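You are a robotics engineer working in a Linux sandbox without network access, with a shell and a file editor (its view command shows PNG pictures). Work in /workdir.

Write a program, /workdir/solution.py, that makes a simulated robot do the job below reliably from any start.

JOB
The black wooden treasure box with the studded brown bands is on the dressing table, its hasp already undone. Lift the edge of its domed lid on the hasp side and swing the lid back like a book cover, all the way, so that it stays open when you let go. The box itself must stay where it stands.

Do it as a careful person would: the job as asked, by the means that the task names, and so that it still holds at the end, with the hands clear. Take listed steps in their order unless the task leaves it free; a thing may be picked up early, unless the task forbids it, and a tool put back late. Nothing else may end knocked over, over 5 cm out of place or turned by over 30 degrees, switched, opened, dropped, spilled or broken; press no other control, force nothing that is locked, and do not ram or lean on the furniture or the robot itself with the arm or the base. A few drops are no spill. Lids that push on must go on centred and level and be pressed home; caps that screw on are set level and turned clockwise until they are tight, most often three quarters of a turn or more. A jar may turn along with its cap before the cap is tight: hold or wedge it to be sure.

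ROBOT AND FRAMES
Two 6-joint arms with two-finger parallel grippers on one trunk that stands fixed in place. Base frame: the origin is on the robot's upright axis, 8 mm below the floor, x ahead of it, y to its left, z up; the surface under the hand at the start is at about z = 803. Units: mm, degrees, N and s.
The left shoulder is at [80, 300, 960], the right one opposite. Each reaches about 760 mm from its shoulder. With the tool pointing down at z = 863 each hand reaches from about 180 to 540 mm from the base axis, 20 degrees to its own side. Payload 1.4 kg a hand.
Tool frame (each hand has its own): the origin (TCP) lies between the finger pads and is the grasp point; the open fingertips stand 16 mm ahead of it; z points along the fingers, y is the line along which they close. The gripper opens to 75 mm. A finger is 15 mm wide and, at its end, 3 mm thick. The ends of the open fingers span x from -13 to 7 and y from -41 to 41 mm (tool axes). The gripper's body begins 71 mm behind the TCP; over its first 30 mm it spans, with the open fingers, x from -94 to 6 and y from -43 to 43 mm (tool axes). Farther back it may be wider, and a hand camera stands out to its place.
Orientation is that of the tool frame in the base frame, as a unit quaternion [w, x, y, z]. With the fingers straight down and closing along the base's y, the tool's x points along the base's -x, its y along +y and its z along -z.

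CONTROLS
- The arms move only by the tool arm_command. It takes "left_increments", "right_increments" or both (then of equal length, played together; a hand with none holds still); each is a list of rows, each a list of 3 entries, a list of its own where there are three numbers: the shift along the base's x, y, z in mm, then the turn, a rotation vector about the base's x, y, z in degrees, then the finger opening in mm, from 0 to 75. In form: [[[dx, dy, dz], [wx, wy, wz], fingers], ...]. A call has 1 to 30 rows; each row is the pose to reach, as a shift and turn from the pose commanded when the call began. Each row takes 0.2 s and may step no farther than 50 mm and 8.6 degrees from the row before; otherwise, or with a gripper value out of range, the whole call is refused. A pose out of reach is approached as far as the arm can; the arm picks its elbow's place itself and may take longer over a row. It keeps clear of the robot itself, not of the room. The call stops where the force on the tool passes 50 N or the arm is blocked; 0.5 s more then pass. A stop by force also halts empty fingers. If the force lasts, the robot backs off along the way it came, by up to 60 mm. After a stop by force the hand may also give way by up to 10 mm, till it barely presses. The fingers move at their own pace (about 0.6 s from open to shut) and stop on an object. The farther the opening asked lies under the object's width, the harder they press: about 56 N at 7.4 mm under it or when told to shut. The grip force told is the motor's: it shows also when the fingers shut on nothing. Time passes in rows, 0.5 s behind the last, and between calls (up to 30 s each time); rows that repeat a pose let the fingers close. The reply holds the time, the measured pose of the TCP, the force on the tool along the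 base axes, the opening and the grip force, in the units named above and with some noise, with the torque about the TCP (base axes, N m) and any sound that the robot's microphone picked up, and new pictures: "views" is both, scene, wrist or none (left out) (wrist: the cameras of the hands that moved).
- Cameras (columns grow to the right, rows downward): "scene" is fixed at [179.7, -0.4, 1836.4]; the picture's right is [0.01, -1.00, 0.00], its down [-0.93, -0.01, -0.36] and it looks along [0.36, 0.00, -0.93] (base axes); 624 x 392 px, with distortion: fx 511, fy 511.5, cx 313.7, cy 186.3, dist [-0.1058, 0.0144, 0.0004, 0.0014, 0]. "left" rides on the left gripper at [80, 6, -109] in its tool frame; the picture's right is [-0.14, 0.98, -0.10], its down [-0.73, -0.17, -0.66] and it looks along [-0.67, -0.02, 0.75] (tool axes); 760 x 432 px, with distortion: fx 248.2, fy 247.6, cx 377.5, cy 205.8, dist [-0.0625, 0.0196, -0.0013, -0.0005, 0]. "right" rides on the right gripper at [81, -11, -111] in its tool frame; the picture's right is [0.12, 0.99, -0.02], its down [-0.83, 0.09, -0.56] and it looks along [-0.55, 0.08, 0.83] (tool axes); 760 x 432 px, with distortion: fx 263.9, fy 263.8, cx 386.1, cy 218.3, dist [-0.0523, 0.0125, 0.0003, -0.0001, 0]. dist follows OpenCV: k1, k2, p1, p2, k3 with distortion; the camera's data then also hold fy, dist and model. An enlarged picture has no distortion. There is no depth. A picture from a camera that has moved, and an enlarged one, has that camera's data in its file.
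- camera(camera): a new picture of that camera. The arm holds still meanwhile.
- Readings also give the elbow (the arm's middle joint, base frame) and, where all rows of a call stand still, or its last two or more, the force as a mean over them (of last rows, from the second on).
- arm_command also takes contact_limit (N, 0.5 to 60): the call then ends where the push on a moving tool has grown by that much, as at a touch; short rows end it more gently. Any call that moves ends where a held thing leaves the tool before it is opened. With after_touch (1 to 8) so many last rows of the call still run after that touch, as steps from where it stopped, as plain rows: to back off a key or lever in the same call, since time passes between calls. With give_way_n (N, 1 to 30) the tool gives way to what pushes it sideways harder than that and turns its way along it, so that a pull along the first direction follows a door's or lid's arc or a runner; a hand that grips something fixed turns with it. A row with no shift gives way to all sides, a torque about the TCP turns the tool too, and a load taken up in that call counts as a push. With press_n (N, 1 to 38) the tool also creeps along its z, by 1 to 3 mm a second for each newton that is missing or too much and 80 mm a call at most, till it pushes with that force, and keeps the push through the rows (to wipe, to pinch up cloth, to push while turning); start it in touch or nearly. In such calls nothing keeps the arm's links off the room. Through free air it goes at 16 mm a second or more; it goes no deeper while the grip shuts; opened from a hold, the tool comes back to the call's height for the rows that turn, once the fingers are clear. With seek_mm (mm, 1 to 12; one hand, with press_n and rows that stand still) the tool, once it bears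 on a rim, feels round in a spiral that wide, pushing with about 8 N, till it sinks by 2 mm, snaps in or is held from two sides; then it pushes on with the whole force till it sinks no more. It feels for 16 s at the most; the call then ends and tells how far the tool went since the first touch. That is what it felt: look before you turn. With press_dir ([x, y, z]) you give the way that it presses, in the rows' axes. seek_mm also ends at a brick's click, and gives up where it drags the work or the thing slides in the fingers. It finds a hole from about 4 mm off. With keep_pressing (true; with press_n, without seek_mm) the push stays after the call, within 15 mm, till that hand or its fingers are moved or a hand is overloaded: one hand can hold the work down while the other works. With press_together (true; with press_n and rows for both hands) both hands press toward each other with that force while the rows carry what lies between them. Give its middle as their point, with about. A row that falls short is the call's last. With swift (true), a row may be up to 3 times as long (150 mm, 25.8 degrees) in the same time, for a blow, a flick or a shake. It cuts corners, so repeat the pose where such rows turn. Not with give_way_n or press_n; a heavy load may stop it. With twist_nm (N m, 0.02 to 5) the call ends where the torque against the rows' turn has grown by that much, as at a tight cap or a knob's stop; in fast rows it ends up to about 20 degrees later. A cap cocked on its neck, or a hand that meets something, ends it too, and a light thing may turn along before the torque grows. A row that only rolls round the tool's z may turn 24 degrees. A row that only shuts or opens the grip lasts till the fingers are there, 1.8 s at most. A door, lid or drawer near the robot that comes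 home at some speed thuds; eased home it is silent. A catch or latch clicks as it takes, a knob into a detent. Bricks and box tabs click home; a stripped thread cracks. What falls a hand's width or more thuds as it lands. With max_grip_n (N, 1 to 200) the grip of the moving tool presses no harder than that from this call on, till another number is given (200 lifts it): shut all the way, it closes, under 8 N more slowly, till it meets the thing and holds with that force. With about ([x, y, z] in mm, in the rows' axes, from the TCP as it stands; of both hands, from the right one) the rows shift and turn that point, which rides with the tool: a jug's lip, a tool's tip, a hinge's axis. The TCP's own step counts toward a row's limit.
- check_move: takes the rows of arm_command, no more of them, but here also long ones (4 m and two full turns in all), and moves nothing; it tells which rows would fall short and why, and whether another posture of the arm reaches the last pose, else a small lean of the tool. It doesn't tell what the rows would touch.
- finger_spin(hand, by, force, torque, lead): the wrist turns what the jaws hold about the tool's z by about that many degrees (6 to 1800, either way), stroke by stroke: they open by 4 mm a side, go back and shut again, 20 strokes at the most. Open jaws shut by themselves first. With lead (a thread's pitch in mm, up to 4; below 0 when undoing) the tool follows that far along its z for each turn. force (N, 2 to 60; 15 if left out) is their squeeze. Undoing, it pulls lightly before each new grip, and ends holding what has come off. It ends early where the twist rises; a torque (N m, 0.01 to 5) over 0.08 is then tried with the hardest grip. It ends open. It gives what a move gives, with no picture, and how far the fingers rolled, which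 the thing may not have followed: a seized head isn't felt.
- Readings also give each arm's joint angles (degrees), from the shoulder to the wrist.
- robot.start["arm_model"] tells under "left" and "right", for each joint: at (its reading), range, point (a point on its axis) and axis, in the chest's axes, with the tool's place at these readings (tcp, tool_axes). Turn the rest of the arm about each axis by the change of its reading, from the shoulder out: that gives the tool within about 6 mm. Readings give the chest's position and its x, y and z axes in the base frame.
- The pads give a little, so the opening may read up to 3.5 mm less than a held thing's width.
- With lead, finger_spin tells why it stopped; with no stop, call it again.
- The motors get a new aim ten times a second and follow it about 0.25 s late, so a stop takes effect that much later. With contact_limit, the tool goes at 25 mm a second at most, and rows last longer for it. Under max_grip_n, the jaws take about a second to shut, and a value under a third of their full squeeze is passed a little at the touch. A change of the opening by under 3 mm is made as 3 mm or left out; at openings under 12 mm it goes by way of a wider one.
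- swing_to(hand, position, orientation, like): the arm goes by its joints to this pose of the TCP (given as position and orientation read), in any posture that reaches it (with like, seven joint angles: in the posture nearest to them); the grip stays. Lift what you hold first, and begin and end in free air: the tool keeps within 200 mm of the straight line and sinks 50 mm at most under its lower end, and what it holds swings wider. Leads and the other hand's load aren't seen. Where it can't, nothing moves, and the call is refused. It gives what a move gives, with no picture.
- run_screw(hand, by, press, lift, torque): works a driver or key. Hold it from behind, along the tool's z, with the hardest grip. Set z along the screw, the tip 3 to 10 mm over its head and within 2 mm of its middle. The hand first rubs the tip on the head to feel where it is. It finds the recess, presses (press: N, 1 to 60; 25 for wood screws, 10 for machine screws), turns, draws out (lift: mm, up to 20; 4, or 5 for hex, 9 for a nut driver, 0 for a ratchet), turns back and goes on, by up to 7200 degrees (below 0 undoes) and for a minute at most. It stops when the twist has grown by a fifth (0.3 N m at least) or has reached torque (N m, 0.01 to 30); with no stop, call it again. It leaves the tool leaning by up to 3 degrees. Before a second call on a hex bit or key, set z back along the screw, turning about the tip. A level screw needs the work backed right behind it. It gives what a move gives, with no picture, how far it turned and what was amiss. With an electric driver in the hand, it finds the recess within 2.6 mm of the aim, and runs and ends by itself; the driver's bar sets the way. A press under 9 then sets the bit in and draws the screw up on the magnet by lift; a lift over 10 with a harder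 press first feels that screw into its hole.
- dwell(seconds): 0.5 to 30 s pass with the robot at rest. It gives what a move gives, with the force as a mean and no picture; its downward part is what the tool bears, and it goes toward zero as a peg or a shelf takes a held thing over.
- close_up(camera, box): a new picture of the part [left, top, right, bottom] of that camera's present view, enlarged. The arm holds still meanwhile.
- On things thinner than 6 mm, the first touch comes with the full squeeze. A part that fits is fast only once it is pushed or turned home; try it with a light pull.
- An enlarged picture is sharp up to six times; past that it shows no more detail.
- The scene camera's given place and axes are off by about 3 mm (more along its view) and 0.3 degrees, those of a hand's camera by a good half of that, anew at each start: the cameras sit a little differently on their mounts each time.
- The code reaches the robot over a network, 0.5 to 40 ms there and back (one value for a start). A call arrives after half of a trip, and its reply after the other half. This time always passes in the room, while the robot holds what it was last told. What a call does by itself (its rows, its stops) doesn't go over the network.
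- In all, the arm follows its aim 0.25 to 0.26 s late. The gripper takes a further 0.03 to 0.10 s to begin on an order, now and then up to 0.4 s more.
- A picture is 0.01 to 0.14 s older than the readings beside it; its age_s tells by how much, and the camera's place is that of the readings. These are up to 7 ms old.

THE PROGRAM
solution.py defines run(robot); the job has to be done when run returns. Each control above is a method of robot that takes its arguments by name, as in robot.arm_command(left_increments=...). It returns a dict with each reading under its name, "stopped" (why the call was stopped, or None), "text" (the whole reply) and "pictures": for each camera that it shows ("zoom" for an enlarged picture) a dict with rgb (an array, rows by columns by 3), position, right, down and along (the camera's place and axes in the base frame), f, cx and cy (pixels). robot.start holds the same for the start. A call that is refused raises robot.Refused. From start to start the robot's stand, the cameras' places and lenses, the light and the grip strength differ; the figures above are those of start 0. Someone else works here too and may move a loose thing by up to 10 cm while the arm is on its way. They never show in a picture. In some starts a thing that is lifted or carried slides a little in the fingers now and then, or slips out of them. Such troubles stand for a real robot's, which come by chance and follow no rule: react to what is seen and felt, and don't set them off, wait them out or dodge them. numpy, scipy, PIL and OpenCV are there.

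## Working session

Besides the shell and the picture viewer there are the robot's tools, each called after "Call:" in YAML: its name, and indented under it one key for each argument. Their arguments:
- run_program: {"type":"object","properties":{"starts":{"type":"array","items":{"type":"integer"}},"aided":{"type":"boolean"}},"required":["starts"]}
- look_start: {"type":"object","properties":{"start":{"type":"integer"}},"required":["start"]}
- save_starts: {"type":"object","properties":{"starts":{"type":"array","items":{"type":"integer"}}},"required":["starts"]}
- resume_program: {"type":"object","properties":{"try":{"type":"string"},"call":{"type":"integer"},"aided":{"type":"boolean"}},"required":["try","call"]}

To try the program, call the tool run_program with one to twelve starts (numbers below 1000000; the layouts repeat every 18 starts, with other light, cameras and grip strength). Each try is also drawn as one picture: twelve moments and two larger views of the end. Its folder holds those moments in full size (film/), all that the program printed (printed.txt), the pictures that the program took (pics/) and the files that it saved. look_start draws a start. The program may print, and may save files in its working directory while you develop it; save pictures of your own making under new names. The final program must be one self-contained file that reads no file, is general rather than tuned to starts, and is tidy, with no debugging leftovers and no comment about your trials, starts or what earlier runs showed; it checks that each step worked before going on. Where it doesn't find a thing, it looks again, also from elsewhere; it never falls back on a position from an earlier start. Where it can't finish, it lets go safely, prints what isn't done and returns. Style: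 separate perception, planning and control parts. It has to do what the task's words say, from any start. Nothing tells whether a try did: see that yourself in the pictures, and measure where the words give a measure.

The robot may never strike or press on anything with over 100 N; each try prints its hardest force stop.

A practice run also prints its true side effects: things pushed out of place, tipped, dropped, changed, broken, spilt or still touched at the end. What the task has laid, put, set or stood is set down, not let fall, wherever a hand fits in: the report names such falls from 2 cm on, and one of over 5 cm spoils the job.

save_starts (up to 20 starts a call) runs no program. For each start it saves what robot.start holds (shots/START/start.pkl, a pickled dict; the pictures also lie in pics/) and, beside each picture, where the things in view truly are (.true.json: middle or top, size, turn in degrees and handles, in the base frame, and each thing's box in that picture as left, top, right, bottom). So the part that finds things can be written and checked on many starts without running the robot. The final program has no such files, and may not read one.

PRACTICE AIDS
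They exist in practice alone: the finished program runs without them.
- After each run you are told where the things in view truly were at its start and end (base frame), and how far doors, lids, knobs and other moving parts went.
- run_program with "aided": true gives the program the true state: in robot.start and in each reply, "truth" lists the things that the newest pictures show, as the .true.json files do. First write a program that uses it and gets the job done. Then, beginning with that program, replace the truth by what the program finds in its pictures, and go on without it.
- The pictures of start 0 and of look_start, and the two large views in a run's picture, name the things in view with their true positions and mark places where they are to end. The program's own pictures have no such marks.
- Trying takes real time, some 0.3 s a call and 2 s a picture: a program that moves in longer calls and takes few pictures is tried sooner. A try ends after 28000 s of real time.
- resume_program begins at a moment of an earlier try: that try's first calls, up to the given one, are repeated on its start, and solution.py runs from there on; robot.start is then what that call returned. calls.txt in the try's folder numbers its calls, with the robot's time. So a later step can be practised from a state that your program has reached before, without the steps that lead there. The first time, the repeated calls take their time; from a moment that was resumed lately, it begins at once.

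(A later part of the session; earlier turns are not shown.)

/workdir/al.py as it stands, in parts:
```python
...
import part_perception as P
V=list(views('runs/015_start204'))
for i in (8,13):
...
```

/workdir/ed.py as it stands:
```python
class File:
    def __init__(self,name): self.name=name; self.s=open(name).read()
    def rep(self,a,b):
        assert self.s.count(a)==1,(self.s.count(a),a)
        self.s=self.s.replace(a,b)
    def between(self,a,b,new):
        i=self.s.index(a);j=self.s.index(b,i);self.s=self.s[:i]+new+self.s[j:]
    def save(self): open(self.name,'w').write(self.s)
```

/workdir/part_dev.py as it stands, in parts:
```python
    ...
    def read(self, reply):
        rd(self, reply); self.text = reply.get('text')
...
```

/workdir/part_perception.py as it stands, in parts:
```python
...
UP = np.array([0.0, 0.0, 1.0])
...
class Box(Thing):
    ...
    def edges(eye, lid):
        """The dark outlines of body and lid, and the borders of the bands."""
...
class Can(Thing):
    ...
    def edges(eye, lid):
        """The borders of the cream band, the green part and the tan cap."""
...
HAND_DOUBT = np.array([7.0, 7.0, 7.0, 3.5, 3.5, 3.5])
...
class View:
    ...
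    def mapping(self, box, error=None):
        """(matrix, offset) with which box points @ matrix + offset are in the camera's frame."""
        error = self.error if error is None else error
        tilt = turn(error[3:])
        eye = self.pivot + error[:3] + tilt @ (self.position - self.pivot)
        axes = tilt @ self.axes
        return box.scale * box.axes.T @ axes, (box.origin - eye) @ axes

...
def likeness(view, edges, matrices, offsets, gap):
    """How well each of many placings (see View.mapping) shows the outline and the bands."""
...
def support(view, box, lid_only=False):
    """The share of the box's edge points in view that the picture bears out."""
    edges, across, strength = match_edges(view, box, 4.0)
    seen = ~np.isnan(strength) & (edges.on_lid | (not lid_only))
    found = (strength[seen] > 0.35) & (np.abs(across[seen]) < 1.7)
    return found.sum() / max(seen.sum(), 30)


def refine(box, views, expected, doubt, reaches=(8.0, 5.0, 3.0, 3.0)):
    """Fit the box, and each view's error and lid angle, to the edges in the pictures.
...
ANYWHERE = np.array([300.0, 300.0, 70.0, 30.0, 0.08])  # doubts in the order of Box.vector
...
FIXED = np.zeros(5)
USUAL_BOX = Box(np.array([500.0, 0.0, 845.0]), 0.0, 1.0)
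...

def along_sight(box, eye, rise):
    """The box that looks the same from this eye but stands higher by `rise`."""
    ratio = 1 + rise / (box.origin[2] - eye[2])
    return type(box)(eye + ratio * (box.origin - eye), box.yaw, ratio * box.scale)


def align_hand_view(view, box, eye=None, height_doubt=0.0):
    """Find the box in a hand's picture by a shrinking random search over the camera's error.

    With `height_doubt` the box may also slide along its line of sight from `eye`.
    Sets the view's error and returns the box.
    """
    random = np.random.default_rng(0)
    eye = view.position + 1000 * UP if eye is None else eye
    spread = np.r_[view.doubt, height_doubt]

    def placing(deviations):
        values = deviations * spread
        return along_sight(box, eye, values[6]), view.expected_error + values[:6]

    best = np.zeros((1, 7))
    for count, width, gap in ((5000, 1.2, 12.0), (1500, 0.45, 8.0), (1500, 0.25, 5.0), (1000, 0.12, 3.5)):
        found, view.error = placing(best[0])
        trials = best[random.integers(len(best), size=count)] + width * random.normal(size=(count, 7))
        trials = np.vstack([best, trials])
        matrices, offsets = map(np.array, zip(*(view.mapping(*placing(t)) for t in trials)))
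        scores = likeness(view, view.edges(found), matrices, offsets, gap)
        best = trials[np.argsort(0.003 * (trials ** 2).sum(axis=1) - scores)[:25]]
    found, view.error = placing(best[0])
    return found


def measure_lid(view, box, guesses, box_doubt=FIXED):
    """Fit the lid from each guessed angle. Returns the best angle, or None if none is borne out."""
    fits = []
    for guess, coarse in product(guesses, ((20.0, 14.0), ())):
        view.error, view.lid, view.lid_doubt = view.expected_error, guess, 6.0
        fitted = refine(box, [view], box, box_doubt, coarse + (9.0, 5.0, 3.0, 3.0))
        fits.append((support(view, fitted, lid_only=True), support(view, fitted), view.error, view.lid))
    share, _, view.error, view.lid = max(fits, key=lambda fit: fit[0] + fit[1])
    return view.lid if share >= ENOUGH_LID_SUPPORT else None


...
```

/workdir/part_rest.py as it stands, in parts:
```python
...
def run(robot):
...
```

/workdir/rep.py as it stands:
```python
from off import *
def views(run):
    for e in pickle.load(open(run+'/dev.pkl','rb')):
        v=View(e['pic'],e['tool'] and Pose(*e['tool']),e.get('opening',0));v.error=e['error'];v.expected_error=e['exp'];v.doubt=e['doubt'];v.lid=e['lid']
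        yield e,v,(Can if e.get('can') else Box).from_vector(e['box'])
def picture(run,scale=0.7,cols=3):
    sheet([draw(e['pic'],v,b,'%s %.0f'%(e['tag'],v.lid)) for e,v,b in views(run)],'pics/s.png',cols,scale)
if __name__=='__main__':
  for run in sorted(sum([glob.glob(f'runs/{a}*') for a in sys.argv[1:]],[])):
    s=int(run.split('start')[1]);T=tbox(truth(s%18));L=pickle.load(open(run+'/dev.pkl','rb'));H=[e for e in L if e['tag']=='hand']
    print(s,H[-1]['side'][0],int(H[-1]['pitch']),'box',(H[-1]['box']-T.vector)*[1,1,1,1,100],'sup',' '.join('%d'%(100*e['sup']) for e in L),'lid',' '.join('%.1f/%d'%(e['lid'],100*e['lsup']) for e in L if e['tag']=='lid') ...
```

```bash
cd /workdir && cp part_perception.py old/part_perception_021.py && python3 - <<'E'
from ed import File
f=File('part_perception.py')
f.between('def along_sight','def measure_lid','''def along_sight(thing, eye, rise):
    """The thing that looks the same from this eye but stands higher by `rise`."""
    ratio = 1 + rise / (thing.origin[2] - eye[2])
    return type(thing)(eye + ratio * (thing.origin - eye), thing.yaw, ratio * thing.scale)


def align_hand_view(view, thing, eye=None, height_doubt=0.0):
    """Find a thing in a hand's picture by a shrinking random search over the camera's error.

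    With `height_doubt` the thing may also slide along its line of sight from `eye`.
    The leaders of every round are fitted; the best sets the view's error and is returned.
    """
    random = np.random.default_rng(0)
    eye = view.position + 1000 * UP if eye is None else eye
    spread = np.r_[view.doubt, height_doubt]

    def placing(deviations):
        values = deviations * spread
        return along_sight(thing, eye, values[6]), view.expected_error + values[:6]

    best, fits = np.zeros((1, 7)), []
    for count, width, gap in ((5000, 1.2, 12.0), (1500, 0.45, 8.0), (1500, 0.25, 5.0), (1000, 0.12, 3.5)):
        found, view.error = placing(best[0])
        trials = best[random.integers(len(best), size=count)] + width * random.normal(size=(count, 7))
        trials = np.vstack([best, trials])
        matrices, offsets = map(np.array, zip(*(view.mapping(*placing(t)) for t in trials)))
        scores = likeness(view, view.edges(found), matrices, offsets, gap)
        best = trials[np.argsort(0.003 * (trials ** 2).sum(axis=1) - scores)[:25]]
        for leader in best[:int(gap / 2)]:
            found, view.error = placing(leader)
            refine(found, [view], found, FIXED, (1.5 * gap, gap, 5.0, 3.0))
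            fits.append((support(view, found), found, view.error))
    _, found, view.error = max(fits, key=lambda fit: fit[0])
    return found


''')
f.save()
E
cat > al2.py <<'E'
from rep import *
import part_perception as P, importlib.util
from multiprocessing import Pool
src=open('old/part_perception_021.py').read();ns=dict(vars(P));exec(src[src.index('def align_hand_view'):src.index('def measure_lid')],ns);old=ns['align_hand_view']
def one(run):
    out=[];rng=np.random.default_rng(int(run.split('start')[1]));V=list(views(run));seen=set()
    for i,(e,v,b) in enumerate(V):
        kind='cap' if e['tag']=='cap' else ('far' if V[i-1][0]['tag']=='sight' else 'near') if e['tag']=='hand' else None
        if kind is None or kind in seen or e['sup']<.4: continue
        seen.add(kind);err=e['error'].copy()
        if run.endswith('015_start204') and kind=='near': err=np.array([7.9,-8.2,-6.8,-1.5,1.7,.9])
        for t in range(3):
            v.expected_error=np.zeros(6) if t==0 else err-HAND_DOUBT*rng.normal(size=6)
            eye=V[0][1].position;k=along_sight(b,eye,15*rng.normal()) if kind=='far' else b;r=[]
            for fn in (old,P.align_hand_view):
                t0=time.process_time();k2=fn(v,k,eye,30.*(kind=='far'));dt=time.process_time()-t0
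                if kind=='far': o=copy(V[0][1]);k2=refine(k2,[o,v],USUAL_BOX,ANYWHERE)
                else: refine(k2,[v],k2,FIXED)
                r+=[np.linalg.norm(v.error[:3]-err[:3]-(k2.origin-b.origin)),support(v,k2),dt]
            out.append((run[5:],kind,t,*r))
    return out
with Pool(4) as p: R=sum(p.map(one,sorted(glob.glob('runs/009*')+glob.glob('runs/01[235]*'))),[])
for kind in ('far','near','cap'):
    A=np.array([r[3:] for r in R if r[1]==kind]);print(kind,len(A),'old bad',(A[:,0]>5).sum(),'new bad',(A[:,3]>5).sum(),'time',A[:,[2,5]].mean(0))
for r in R:
    if r[6]>5: print(r[:3],'%.0f %.2f | %.0f %.2f'%(r[3],r[4],r[6],r[7]))
E
nproc; time OMP_NUM_THREADS=1 python3 al2.py
```

```text
2
far 78 old bad 2 new bad 2 time [0.5 1. ]
near 78 old bad 2 new bad 6 time [0.5 1. ]
cap 42 old bad 6 new bad 8 time [0.3 0.7]
('009_start116', 'far', 1) 5 0.89 | 5 0.88
('012_start128', 'cap', 2) 5 0.92 | 5 0.90
('012_start140', 'far', 1) 7 0.83 | 7 0.83
('013_start200', 'cap', 2) 8 0.95 | 8 0.95
('013_start202', 'cap', 1) 7 0.90 | 7 0.90
('013_start203', 'cap', 2) 5 0.82 | 5 0.84
('013_start203', 'near', 0) 1 0.68 | 14 0.81
('013_start203', 'near', 1) 1 0.68 | 14 0.81
('013_start203', 'near', 2) 2 0.68 | 14 0.81
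('013_start204', 'cap', 1) 7 0.73 | 7 0.88
('013_start204', 'cap', 2) 2 0.69 | 5 0.90
('013_start204', 'near', 0) 1 0.63 | 12 0.83
('013_start204', 'near', 1) 1 0.61 | 12 0.83
('013_start204', 'near', 2) 1 0.63 | 12 0.83
('013_start218', 'cap', 1) 5 0.91 | 5 0.91
('015_start202', 'cap', 1) 7 0.90 | 7 0.90
real	2m39.208s
user	4m47.239s
sys	0m14.671s
```

```bash
cd /workdir && wc -l part_*.py && cat part_perception.py
```

```text
   57 part_cantest.py
   65 part_dev.py
  490 part_perception.py
  489 part_rest.py
   31 part_survey.py
   15 part_truth.py
 1147 total
"""Open the lid of the treasure box on the dressing table.

The box is found by fitting a model of its shape to the scene camera's and the
working hand's pictures. The shut fingers, laid flat like a spatula, go under
the lid's front edge where the hasp stands out, and carry it round the hinge.
Lengths are in mm and angles in degrees, in the base frame unless told otherwise.
"""
from copy import copy
from dataclasses import dataclass, replace
from itertools import product

import cv2
import numpy as np
from scipy.optimize import least_squares
from scipy.spatial.transform import Rotation

UP = np.array([0.0, 0.0, 1.0])
LEVEL = 1.0 - UP
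OUTWARD = {"left": 1.0, "right": -1.0}
FINGERTIP = np.array([-2.0, 0.0, 15.0])  # end of the shut fingers, tool frame


def unit(vectors):
    return vectors / np.maximum(np.linalg.norm(vectors, axis=-1, keepdims=True), 1e-9)


def turn(rotation_vector):
    """Rotation matrix (or a stack of them) for a rotation vector."""
    return Rotation.from_rotvec(rotation_vector, degrees=True).as_matrix()


@dataclass
class Pose:
    """A tool frame: the TCP, and the tool's axes as columns."""
    position: np.ndarray
    axes: np.ndarray

    def place(self, points):
        return self.position + np.asarray(points, float) @ self.axes.T

    def moved(self, shift):
        return Pose(self.position + shift, self.axes)

    def way_to(self, other):
        """The shift and the rotation vector that lead to another pose."""
        spin = Rotation.from_matrix(other.axes @ self.axes.T).as_rotvec(degrees=True)
        return other.position - self.position, spin

    @property
    def tip(self):
        return self.place(FINGERTIP)


# ----------------------------------------------------------------------------
# Shapes
# ----------------------------------------------------------------------------
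# The figures hold for scale 1. Box frame: origin in the middle of the front
# seam between body and lid, x toward the hinge, y along it, z up.

HALF_WIDTH, DEPTH, BODY_HEIGHT = 99.5, 113.0, 86.3
LID_SKIRT, LID_HEIGHT = 29.3, 46.3
BAND_INNER, BAND_OUTER = 61.8, 97.0
BAND_FOOT, BAND_UNDER_SEAM, BAND_OVER_SEAM = -82.5, -7.6, 5.2
HINGE = np.array([115.0, 0.0, 0.0])
HASP_ROOT = np.array([-3.0, 0.0, 9.0])  # both on the raised hasp's underside
HASP_END = np.array([-43.0, 0.0, 16.0])
LID_OPEN = 100.0

# Frame of the mousse can: origin in the middle of its foot, z up.
CAN_RADIUS, CREAM_FOOT, GREEN_FOOT, CAN_SHOULDER = 22.7, 18.0, 69.5, 162.0
CAP_RADIUS, CAP_FOOT, CAP_TOP = 16.7, 187.0, 232.5

# An edge is known by the cue that rises across it.
LIGHT, WARMTH, GREEN, YELLOW = range(4)
EDGE_SPACING = 6.0


def swung(points, angle):
    """Where points of the lid are in the box frame when it stands at this angle."""
    return HINGE + (np.asarray(points, float) - HINGE) @ turn([0.0, angle, 0.0]).T


def lid_profile():
    """The lid's section (x, z) from its front edge over the dome to the hinge."""
    across = np.linspace(-1.0, 1.0, 11)
    dome = np.c_[DEPTH * (1 + across) / 2, LID_HEIGHT - (LID_HEIGHT - LID_SKIRT) * across ** 2]
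    return np.vstack([[0.0, 0.0], dome, [DEPTH, 0.0]])


def extrude(profile, ys=(-HALF_WIDTH, HALF_WIDTH)):
    return np.array([[x, y, z] for y in ys for x, z in profile], float)


BODY_CORNERS = extrude([(0, 0), (DEPTH, 0), (DEPTH, -BODY_HEIGHT), (0, -BODY_HEIGHT)])
LID_CORNERS = extrude(lid_profile())
LID_REACH = swung(LID_CORNERS, LID_OPEN)[:, 0].max()


def band_borders():
    """Borders of the brown bands: (start, end, way into the band, face normal, on the lid)."""
    front = np.array([-1.0, 0.0, 0.0])
    profile = np.vstack([[0.0, BAND_OVER_SEAM], lid_profile()[1:-1]])
    for side in (-1.0, 1.0):
        inner, outer, sideways = side * BAND_INNER, side * BAND_OUTER, np.array([0.0, side, 0.0])
        yield [0, inner, BAND_FOOT], [0, inner, BAND_UNDER_SEAM], sideways, front, False
        yield [0, inner, BAND_UNDER_SEAM], [0, outer, BAND_UNDER_SEAM], -UP, front, False
        yield [0, inner, BAND_OVER_SEAM], [0, outer, BAND_OVER_SEAM], UP, front, True
        line = extrude(profile, [inner])
        for start, end in zip(line, line[1:]):
            yield start, end, sideways, unit(np.cross(end - start, [0.0, 1.0, 0.0])), True


def outline(corners, eye):
    """The outline of a convex solid: (start, end, outward normal of the plane of sight)."""
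    sight = unit(corners.mean(axis=0) - eye)
    first = unit(np.cross(sight, [0.3, 0.9, 0.3]))
    rays = corners - eye
    flat = rays @ np.c_[first, np.cross(sight, first)] / np.maximum(rays @ sight, 1.0)[:, None]
    ring = corners[cv2.convexHull(np.float32(flat), returnPoints=False).ravel()]
    following = np.roll(ring, -1, axis=0)
    normals = unit(np.cross(ring - eye, following - eye))
    return list(zip(ring, following, -normals * np.sign(normals @ sight)[:, None]))


def way_across(start, end, eye, roughly):
    """The normal of the plane of sight through an edge, on the side of `roughly`."""
    normal = unit(np.cross(start - eye, end - eye))
    return normal * np.sign(normal @ roughly)


def points_along(start, end):
    count = int(round(np.linalg.norm(end - start) / EDGE_SPACING))
    return start + np.outer((np.arange(count) + 0.5) / max(count, 1), end - start)


class Edges:
    """Points on the edges that a thing shows to an eye, in the thing's frame.

    Each row holds a point, the way across its edge, its cue, and whether it rides on the lid.
    """

    def __init__(self, rows, lid):
        self.points, self.across, self.cue, self.on_lid = map(np.array, zip(*rows))
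        self.lid = lid

    def at(self, lid):
        """The same points with the lid at a slightly different angle."""
        return np.where(self.on_lid[:, None], swung(self.points, lid - self.lid), self.points)


@dataclass
class Thing:
    """Where something stands, and its size."""
    origin: np.ndarray
    yaw: float
    scale: float

    @classmethod
    def from_vector(cls, values):
        return cls(np.array(values[:3]), values[3], values[4])

    @property
    def vector(self):
        return np.r_[self.origin, self.yaw, self.scale]

    @property
    def axes(self):
        return turn(self.yaw * UP)

    def place(self, points):
        return self.origin + self.scale * np.asarray(points, float) @ self.axes.T

    def local(self, points):
        return (points - self.origin) @ self.axes / self.scale


class Box(Thing):
    @staticmethod
    def edges(eye, lid):
        """The dark outlines of body and lid, and the borders of the bands."""
        body, cover = outline(BODY_CORNERS, eye), outline(swung(LID_CORNERS, lid), eye)
        rows = []
        for own, other, on_lid in ((body, cover, False), (cover, body, True)):
            cone = np.array([across for _, _, across in other])
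            for start, end, across in own:
                points = points_along(start, end)
                covered = ((points + 3 * across - eye) @ cone.T < 0).all(axis=1)
                rows += [(point, across, LIGHT, on_lid) for point in points[~covered]]
        for start, end, inward, normal, on_lid in band_borders():
            swing = lid if on_lid else 0.0
            start, end = swung([start, end], swing)
            inward, normal = np.array([inward, normal]) @ turn([0.0, swing, 0.0]).T
            across = way_across(start, end, eye, inward)
            rows += [(point, across, WARMTH, on_lid) for point in points_along(start, end)
                     if unit(eye - point) @ normal > 0.25]
        return Edges(rows, lid)


class Can(Thing):
    @staticmethod
    def edges(eye, lid):
        """The borders of the cream band, the green part and the tan cap."""
        front = unit(eye * LEVEL)
        sideways = np.cross(UP, front)
        half_ring = turn(np.outer(np.linspace(-70.0, 70.0, 10), UP)) @ front
        rim = half_ring if eye[2] < CAP_TOP else -half_ring
        lines = [(CAN_RADIUS * half_ring + CREAM_FOOT * UP, -UP, GREEN),
                 (CAN_RADIUS * half_ring + GREEN_FOOT * UP, UP, GREEN),
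                 (CAP_RADIUS * half_ring + CAP_FOOT * UP, UP, WARMTH),
                 ((CAP_RADIUS - 1.5) * rim + CAP_TOP * UP, -UP, YELLOW)]
        for out in (sideways, -sideways):
            lines += [(CAN_RADIUS * out + np.outer([GREEN_FOOT + 40, CAN_SHOULDER], UP), -out, GREEN),
                      (CAP_RADIUS * out + np.outer([CAP_FOOT, CAP_TOP - 4], UP), -out, YELLOW)]
        return Edges([(point, way_across(start, end, eye, rising), cue, False)
                      for line, rising, cue in lines for start, end in zip(line, line[1:])
                      for point in points_along(start, end)], lid)


# ----------------------------------------------------------------------------
# Perception
# ----------------------------------------------------------------------------

SCENE_DOUBT = np.array([4.0, 4.0, 5.0, 0.4, 0.4, 0.4])  # spread of a camera's shift and turn
HAND_DOUBT = np.array([7.0, 7.0, 7.0, 3.5, 3.5, 3.5])
DRIFT_DOUBT = np.array([3.0, 3.0, 3.0, 1.0, 1.0, 1.0])  # of its change over a short move
FULL_STEPS = np.float32([0.5, 0.1, 0.07, 0.1])  # of the cues, across a clear edge
ENOUGH_SUPPORT, ENOUGH_LID_SUPPORT, ENOUGH_CAN_SUPPORT = 0.6, 0.45, 0.5


class View:
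    """One picture, with what is estimated for it alone.

    `error` is the shift and turn (about `pivot`) from the camera's told place to
    its true one, and `lid` is the lid's angle when the picture was taken.
    """

    def __init__(self, picture, tool=None, opening=0.0):
        self.position = np.array(picture["position"], float)
        self.axes = np.array([picture["right"], picture["down"], picture["along"]], float).T
        self.focal = np.array([picture["f"], picture.get("fy", picture["f"])], float)
        self.centre = np.array([picture["cx"], picture["cy"]], float)
        self.distortion = np.array(picture.get("dist", np.zeros(5)), float)
        self.pivot = self.position if tool is None else tool.tip
        self.doubt = SCENE_DOUBT if tool is None else HAND_DOUBT
        self.expected_error = np.zeros(6)
        self.error = np.zeros(6)
        self.lid, self.lid_doubt = 0.0, 0.0

        rgb = np.asarray(picture["rgb"], np.float32)
        light = np.log(cv2.GaussianBlur(rgb.mean(axis=2), (0, 0), 0.8) + 10)
        red, green, blue = cv2.split(cv2.GaussianBlur(rgb, (0, 0), 1.3))
        hues = [(a - b) / (a + b + 10) for a, b in ((red, blue), (green, red), (green, blue))]
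        self.cues = np.dstack([light] + hues) / FULL_STEPS
        self.size = light.shape[::-1]
        if tool is not None:
            self._hide_gripper(tool, opening)

    def _hide_gripper(self, tool, opening):
        """Leave out the pixels behind the camera's own gripper."""
        blade = ((9, 4, 19), (-13, 4, 19), (2, 27, -45), (-90, 30, -70))
        fingers = [[[x, side * (opening / 2 + y), z] for x, thickness, z in blade for y in (0, thickness)]
                   for side in (-1, 1)]
        body = [[x, y, z] for x in (-4, -94) for y in (-54, 54) for z in (-54, -100)]
        for part in fingers + [body]:
            pixels = self.pixels((tool.place(part) - self.position) @ self.axes)
            cv2.fillConvexPoly(self.cues, cv2.convexHull(np.int32(pixels)), [np.nan] * 4)

    def held(self):
        """A copy in which fitting changes neither the error nor the lid."""
        view = copy(self)
        view.expected_error, view.doubt, view.lid_doubt = self.error, np.zeros(6), 0.0
        return view

    def pixels(self, points):
        """Pixels of points that are given in the camera's own frame."""
        depth = np.maximum(points[..., 2], 1.0)
        x, y = (np.clip(points[..., i] / depth, -2.5, 2.5) for i in (0, 1))
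        k1, k2, p1, p2, k3 = self.distortion
        r2 = np.minimum(x * x + y * y, 4.0)
        gain = 1 + r2 * (k1 + r2 * (k2 + r2 * k3))
        bent = np.stack([x * gain + 2 * p1 * x * y + p2 * (r2 + 2 * x * x),
                         y * gain + p1 * (r2 + 2 * y * y) + 2 * p2 * x * y], axis=-1)
        return bent * self.focal + self.centre

    def mapping(self, box, error=None):
        """(matrix, offset) with which box points @ matrix + offset are in the camera's frame."""
        error = self.error if error is None else error
        tilt = turn(error[3:])
        eye = self.pivot + error[:3] + tilt @ (self.position - self.pivot)
        axes = tilt @ self.axes
        return box.scale * box.axes.T @ axes, (box.origin - eye) @ axes

    def edges(self, thing):
        matrix, offset = self.mapping(thing)
        return thing.edges(-offset @ np.linalg.inv(matrix), self.lid)

    def sample(self, edges, points):
        """The cue of each edge at camera-frame points (..., edge, 3); NaN where hidden."""
        pixels = np.float32(self.pixels(points))
        cues = cv2.remap(self.cues, pixels, None, cv2.INTER_LINEAR, borderValue=[np.nan] * 4)
        return cues[:, np.arange(len(edges.cue)), edges.cue]


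def likeness(view, edges, matrices, offsets, gap):
    """How well each of many placings (see View.mapping) shows the outline and the bands."""
    def cue(shift):
        points = edges.points + shift * edges.across
        return view.sample(edges, points @ matrices + offsets[:, None])

    step = np.clip(cue(gap) - cue(-gap), -1.0, 1.0)
    return np.nan_to_num(step, nan=0.3).mean(axis=1)


def match_edges(view, box, reach):
    """Seek each edge point's counterpart in the picture, up to `reach` across the edge.

    Returns the edges, how far across each counterpart lies, and its strength (NaN if hidden).
    """
    edges = view.edges(box)
    matrix, offset = view.mapping(box)
    pixel_size = (edges.points @ matrix + offset)[:, 2] / view.focal[0]
    gap = np.maximum(1.8 * pixel_size, max(1.2, reach / 5))
    shifts = np.linspace(-reach, reach, 41)[:, None]

    def cue(side):
        points = edges.points + (shifts + side * gap)[..., None] * edges.across
        return view.sample(edges, points @ matrix + offset)

    step = cue(1) - cue(-1)
    is_peak = (step[1:-1] > step[:-2]) & (step[1:-1] >= step[2:])
    peaks = np.where(np.pad(is_peak, ((1, 1), (0, 0))), np.clip(step, 0.0, 1.0), 0.0)
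    best = (np.sqrt(peaks) * (1 - 0.4 * (shifts / reach) ** 2)).argmax(axis=0)
    strength = peaks[best, np.arange(len(best))]
    strength[np.isnan(step).any(axis=0)] = np.nan
    return edges, shifts[best, 0], strength


def support(view, box, lid_only=False):
    """The share of the box's edge points in view that the picture bears out."""
    edges, across, strength = match_edges(view, box, 4.0)
    seen = ~np.isnan(strength) & (edges.on_lid | (not lid_only))
    found = (strength[seen] > 0.35) & (np.abs(across[seen]) < 1.7)
    return found.sum() / max(seen.sum(), 30)


def refine(box, views, expected, doubt, reaches=(8.0, 5.0, 3.0, 3.0)):
    """Fit the box, and each view's error and lid angle, to the edges in the pictures.

    `expected` and `doubt` tell what is known of the box beforehand; no doubt holds it fixed.
    """
    mean = np.concatenate([expected.vector] + [np.r_[v.expected_error, v.lid] for v in views])
    spread = np.concatenate([doubt] + [np.r_[v.doubt, v.lid_doubt] for v in views])
    state = np.concatenate([box.vector] + [np.r_[v.error, v.lid] for v in views])
    free = spread > 0

    def unpack(deviations):
        values = mean.copy()
        values[free] += deviations * spread[free]
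        return box.from_vector(values), values[5:].reshape(-1, 7)

    def sight_planes(view, reach):
        """For each matched edge point, the normal of the plane of sight that it must lie in."""
        edges, across, strength = match_edges(view, box, reach)
        matrix, offset = view.mapping(box)
        rays = unit((edges.points + across[:, None] * edges.across) @ matrix + offset)
        normals = edges.across @ matrix
        normals = unit(normals - rays * (normals * rays).sum(axis=1, keepdims=True))
        return edges, normals, np.where(strength > 0.25, strength, 0.0)

    def residuals(deviations, planes, tolerance):
        trial, rest = unpack(deviations)
        parts = [deviations]
        for view, own, (edges, normals, weight) in zip(views, rest, planes):
            matrix, offset = view.mapping(trial, own[:6])
            miss = ((edges.at(own[6]) @ matrix + offset) * normals).sum(axis=1) / trial.scale
            parts.append(weight * miss / np.hypot(1.0, miss / tolerance))
        return np.concatenate(parts)

    solution = (state - mean)[free] / spread[free]
    for reach in reaches:
        matched = [sight_planes(view, reach) for view in views]
        solution = least_squares(residuals, solution, args=(matched, 0.6 * reach), max_nfev=8).x
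        box, others = unpack(solution)
        for view, values in zip(views, others):
            view.error, view.lid = values[:6], values[6]
    return box


ANYWHERE = np.array([300.0, 300.0, 70.0, 30.0, 0.08])  # doubts in the order of Box.vector
NEARBY = np.array([8.0, 8.0, 0.0, 3.0, 0.0])
ON_TABLE = np.array([300.0, 300.0, 0.0, 0.0, 0.04])
FIXED = np.zeros(5)
USUAL_BOX = Box(np.array([500.0, 0.0, 845.0]), 0.0, 1.0)


def distinct_best(scores, places, apart, count):
    """Indices of the best scores whose places lie apart from each other."""
    scores, chosen = scores.copy(), []
    while len(chosen) < count and np.isfinite(scores).any():
        chosen.append(int(scores.argmax()))
        scores[np.linalg.norm(places - places[chosen[-1]], axis=1) < apart] = -np.inf
    return chosen


def search_table(view):
    """Seek the box all over the work area in a scene picture; its height stays rough."""
    places = np.array([[x, y, USUAL_BOX.origin[2]]
                       for x in range(300, 740, 10) for y in range(-380, 390, 10)], float)
    shapes = [(yaw, scale) for yaw in range(-32, 33, 8) for scale in (0.8, 0.9, 1.0, 1.1, 1.2)]
    edges = view.edges(USUAL_BOX)
    offsets = (places - view.position) @ view.axes
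    scores = np.array([likeness(view, edges, view.mapping(Box(places[0], *shape))[0], offsets, 9.0)
                       for shape in shapes])
    fits = []
    for i in distinct_best(scores.max(axis=0), places, 15.0, 5):
        view.error = np.zeros(6)
        box = Box(places[i], *shapes[scores[:, i].argmax()])
        box = refine(box, [view], USUAL_BOX, ANYWHERE, (14.0, 9.0, 6.0, 4.0))
        fits.append((support(view, box), box, view.error))
    _, box, view.error = max(fits, key=lambda fit: fit[0])
    return box


def search_behind(view, box):
    """Seek the mousse can on the table behind the box. Returns None if it isn't there."""
    view = view.held()
    places = box.place([[x, y, -BODY_HEIGHT] for x in range(130, 260, 4) for y in range(-150, 151, 4)])
    usual = Can(places.mean(axis=0), box.yaw, box.scale)
    matrix, offset = view.mapping(usual)
    scores = likeness(view, view.edges(usual), matrix, usual.local(places) @ matrix + offset, 5.0)
    cans = [refine(Can(places[i], box.yaw, box.scale), [view], usual, ON_TABLE)
            for i in distinct_best(scores, places, 10.0, 3)]
    can = max(cans, key=lambda can: support(view, can))
    return can if support(view, can) >= ENOUGH_CAN_SUPPORT else None


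def along_sight(thing, eye, rise):
    """The thing that looks the same from this eye but stands higher by `rise`."""
    ratio = 1 + rise / (thing.origin[2] - eye[2])
    return type(thing)(eye + ratio * (thing.origin - eye), thing.yaw, ratio * thing.scale)


def align_hand_view(view, thing, eye=None, height_doubt=0.0):
    """Find a thing in a hand's picture by a shrinking random search over the camera's error.

    With `height_doubt` the thing may also slide along its line of sight from `eye`.
    The leaders of every round are fitted; the best sets the view's error and is returned.
    """
    random = np.random.default_rng(0)
    eye = view.position + 1000 * UP if eye is None else eye
    spread = np.r_[view.doubt, height_doubt]

    def placing(deviations):
        values = deviations * spread
        return along_sight(thing, eye, values[6]), view.expected_error + values[:6]

    best, fits = np.zeros((1, 7)), []
    for count, width, gap in ((5000, 1.2, 12.0), (1500, 0.45, 8.0), (1500, 0.25, 5.0), (1000, 0.12, 3.5)):
        found, view.error = placing(best[0])
        trials = best[random.integers(len(best), size=count)] + width * random.normal(size=(count, 7))
        trials = np.vstack([best, trials])
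        matrices, offsets = map(np.array, zip(*(view.mapping(*placing(t)) for t in trials)))
        scores = likeness(view, view.edges(found), matrices, offsets, gap)
        best = trials[np.argsort(0.003 * (trials ** 2).sum(axis=1) - scores)[:25]]
        for leader in best[:int(gap / 2)]:
            found, view.error = placing(leader)
            refine(found, [view], found, FIXED, (1.5 * gap, gap, 5.0, 3.0))
            fits.append((support(view, found), found, view.error))
    _, found, view.error = max(fits, key=lambda fit: fit[0])
    return found


def measure_lid(view, box, guesses, box_doubt=FIXED):
    """Fit the lid from each guessed angle. Returns the best angle, or None if none is borne out."""
    fits = []
    for guess, coarse in product(guesses, ((20.0, 14.0), ())):
        view.error, view.lid, view.lid_doubt = view.expected_error, guess, 6.0
        fitted = refine(box, [view], box, box_doubt, coarse + (9.0, 5.0, 3.0, 3.0))
        fits.append((support(view, fitted, lid_only=True), support(view, fitted), view.error, view.lid))
    share, _, view.error, view.lid = max(fits, key=lambda fit: fit[0] + fit[1])
    return view.lid if share >= ENOUGH_LID_SUPPORT else None


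def frame_round(view, box):
    """The part of a picture that holds the box, the open lid and what stands right behind it."""
    matrix, offset = view.mapping(box)
    corners = np.vstack([BODY_CORNERS, LID_CORNERS, extrude([(LID_REACH + 50.0, 150.0)])])
    pixels = view.pixels(corners @ matrix + offset)
    low, high = np.clip([pixels.min(axis=0) - 15, pixels.max(axis=0) + 15], 0, view.size)
    return [int(value) for value in (*low, *high)]
```

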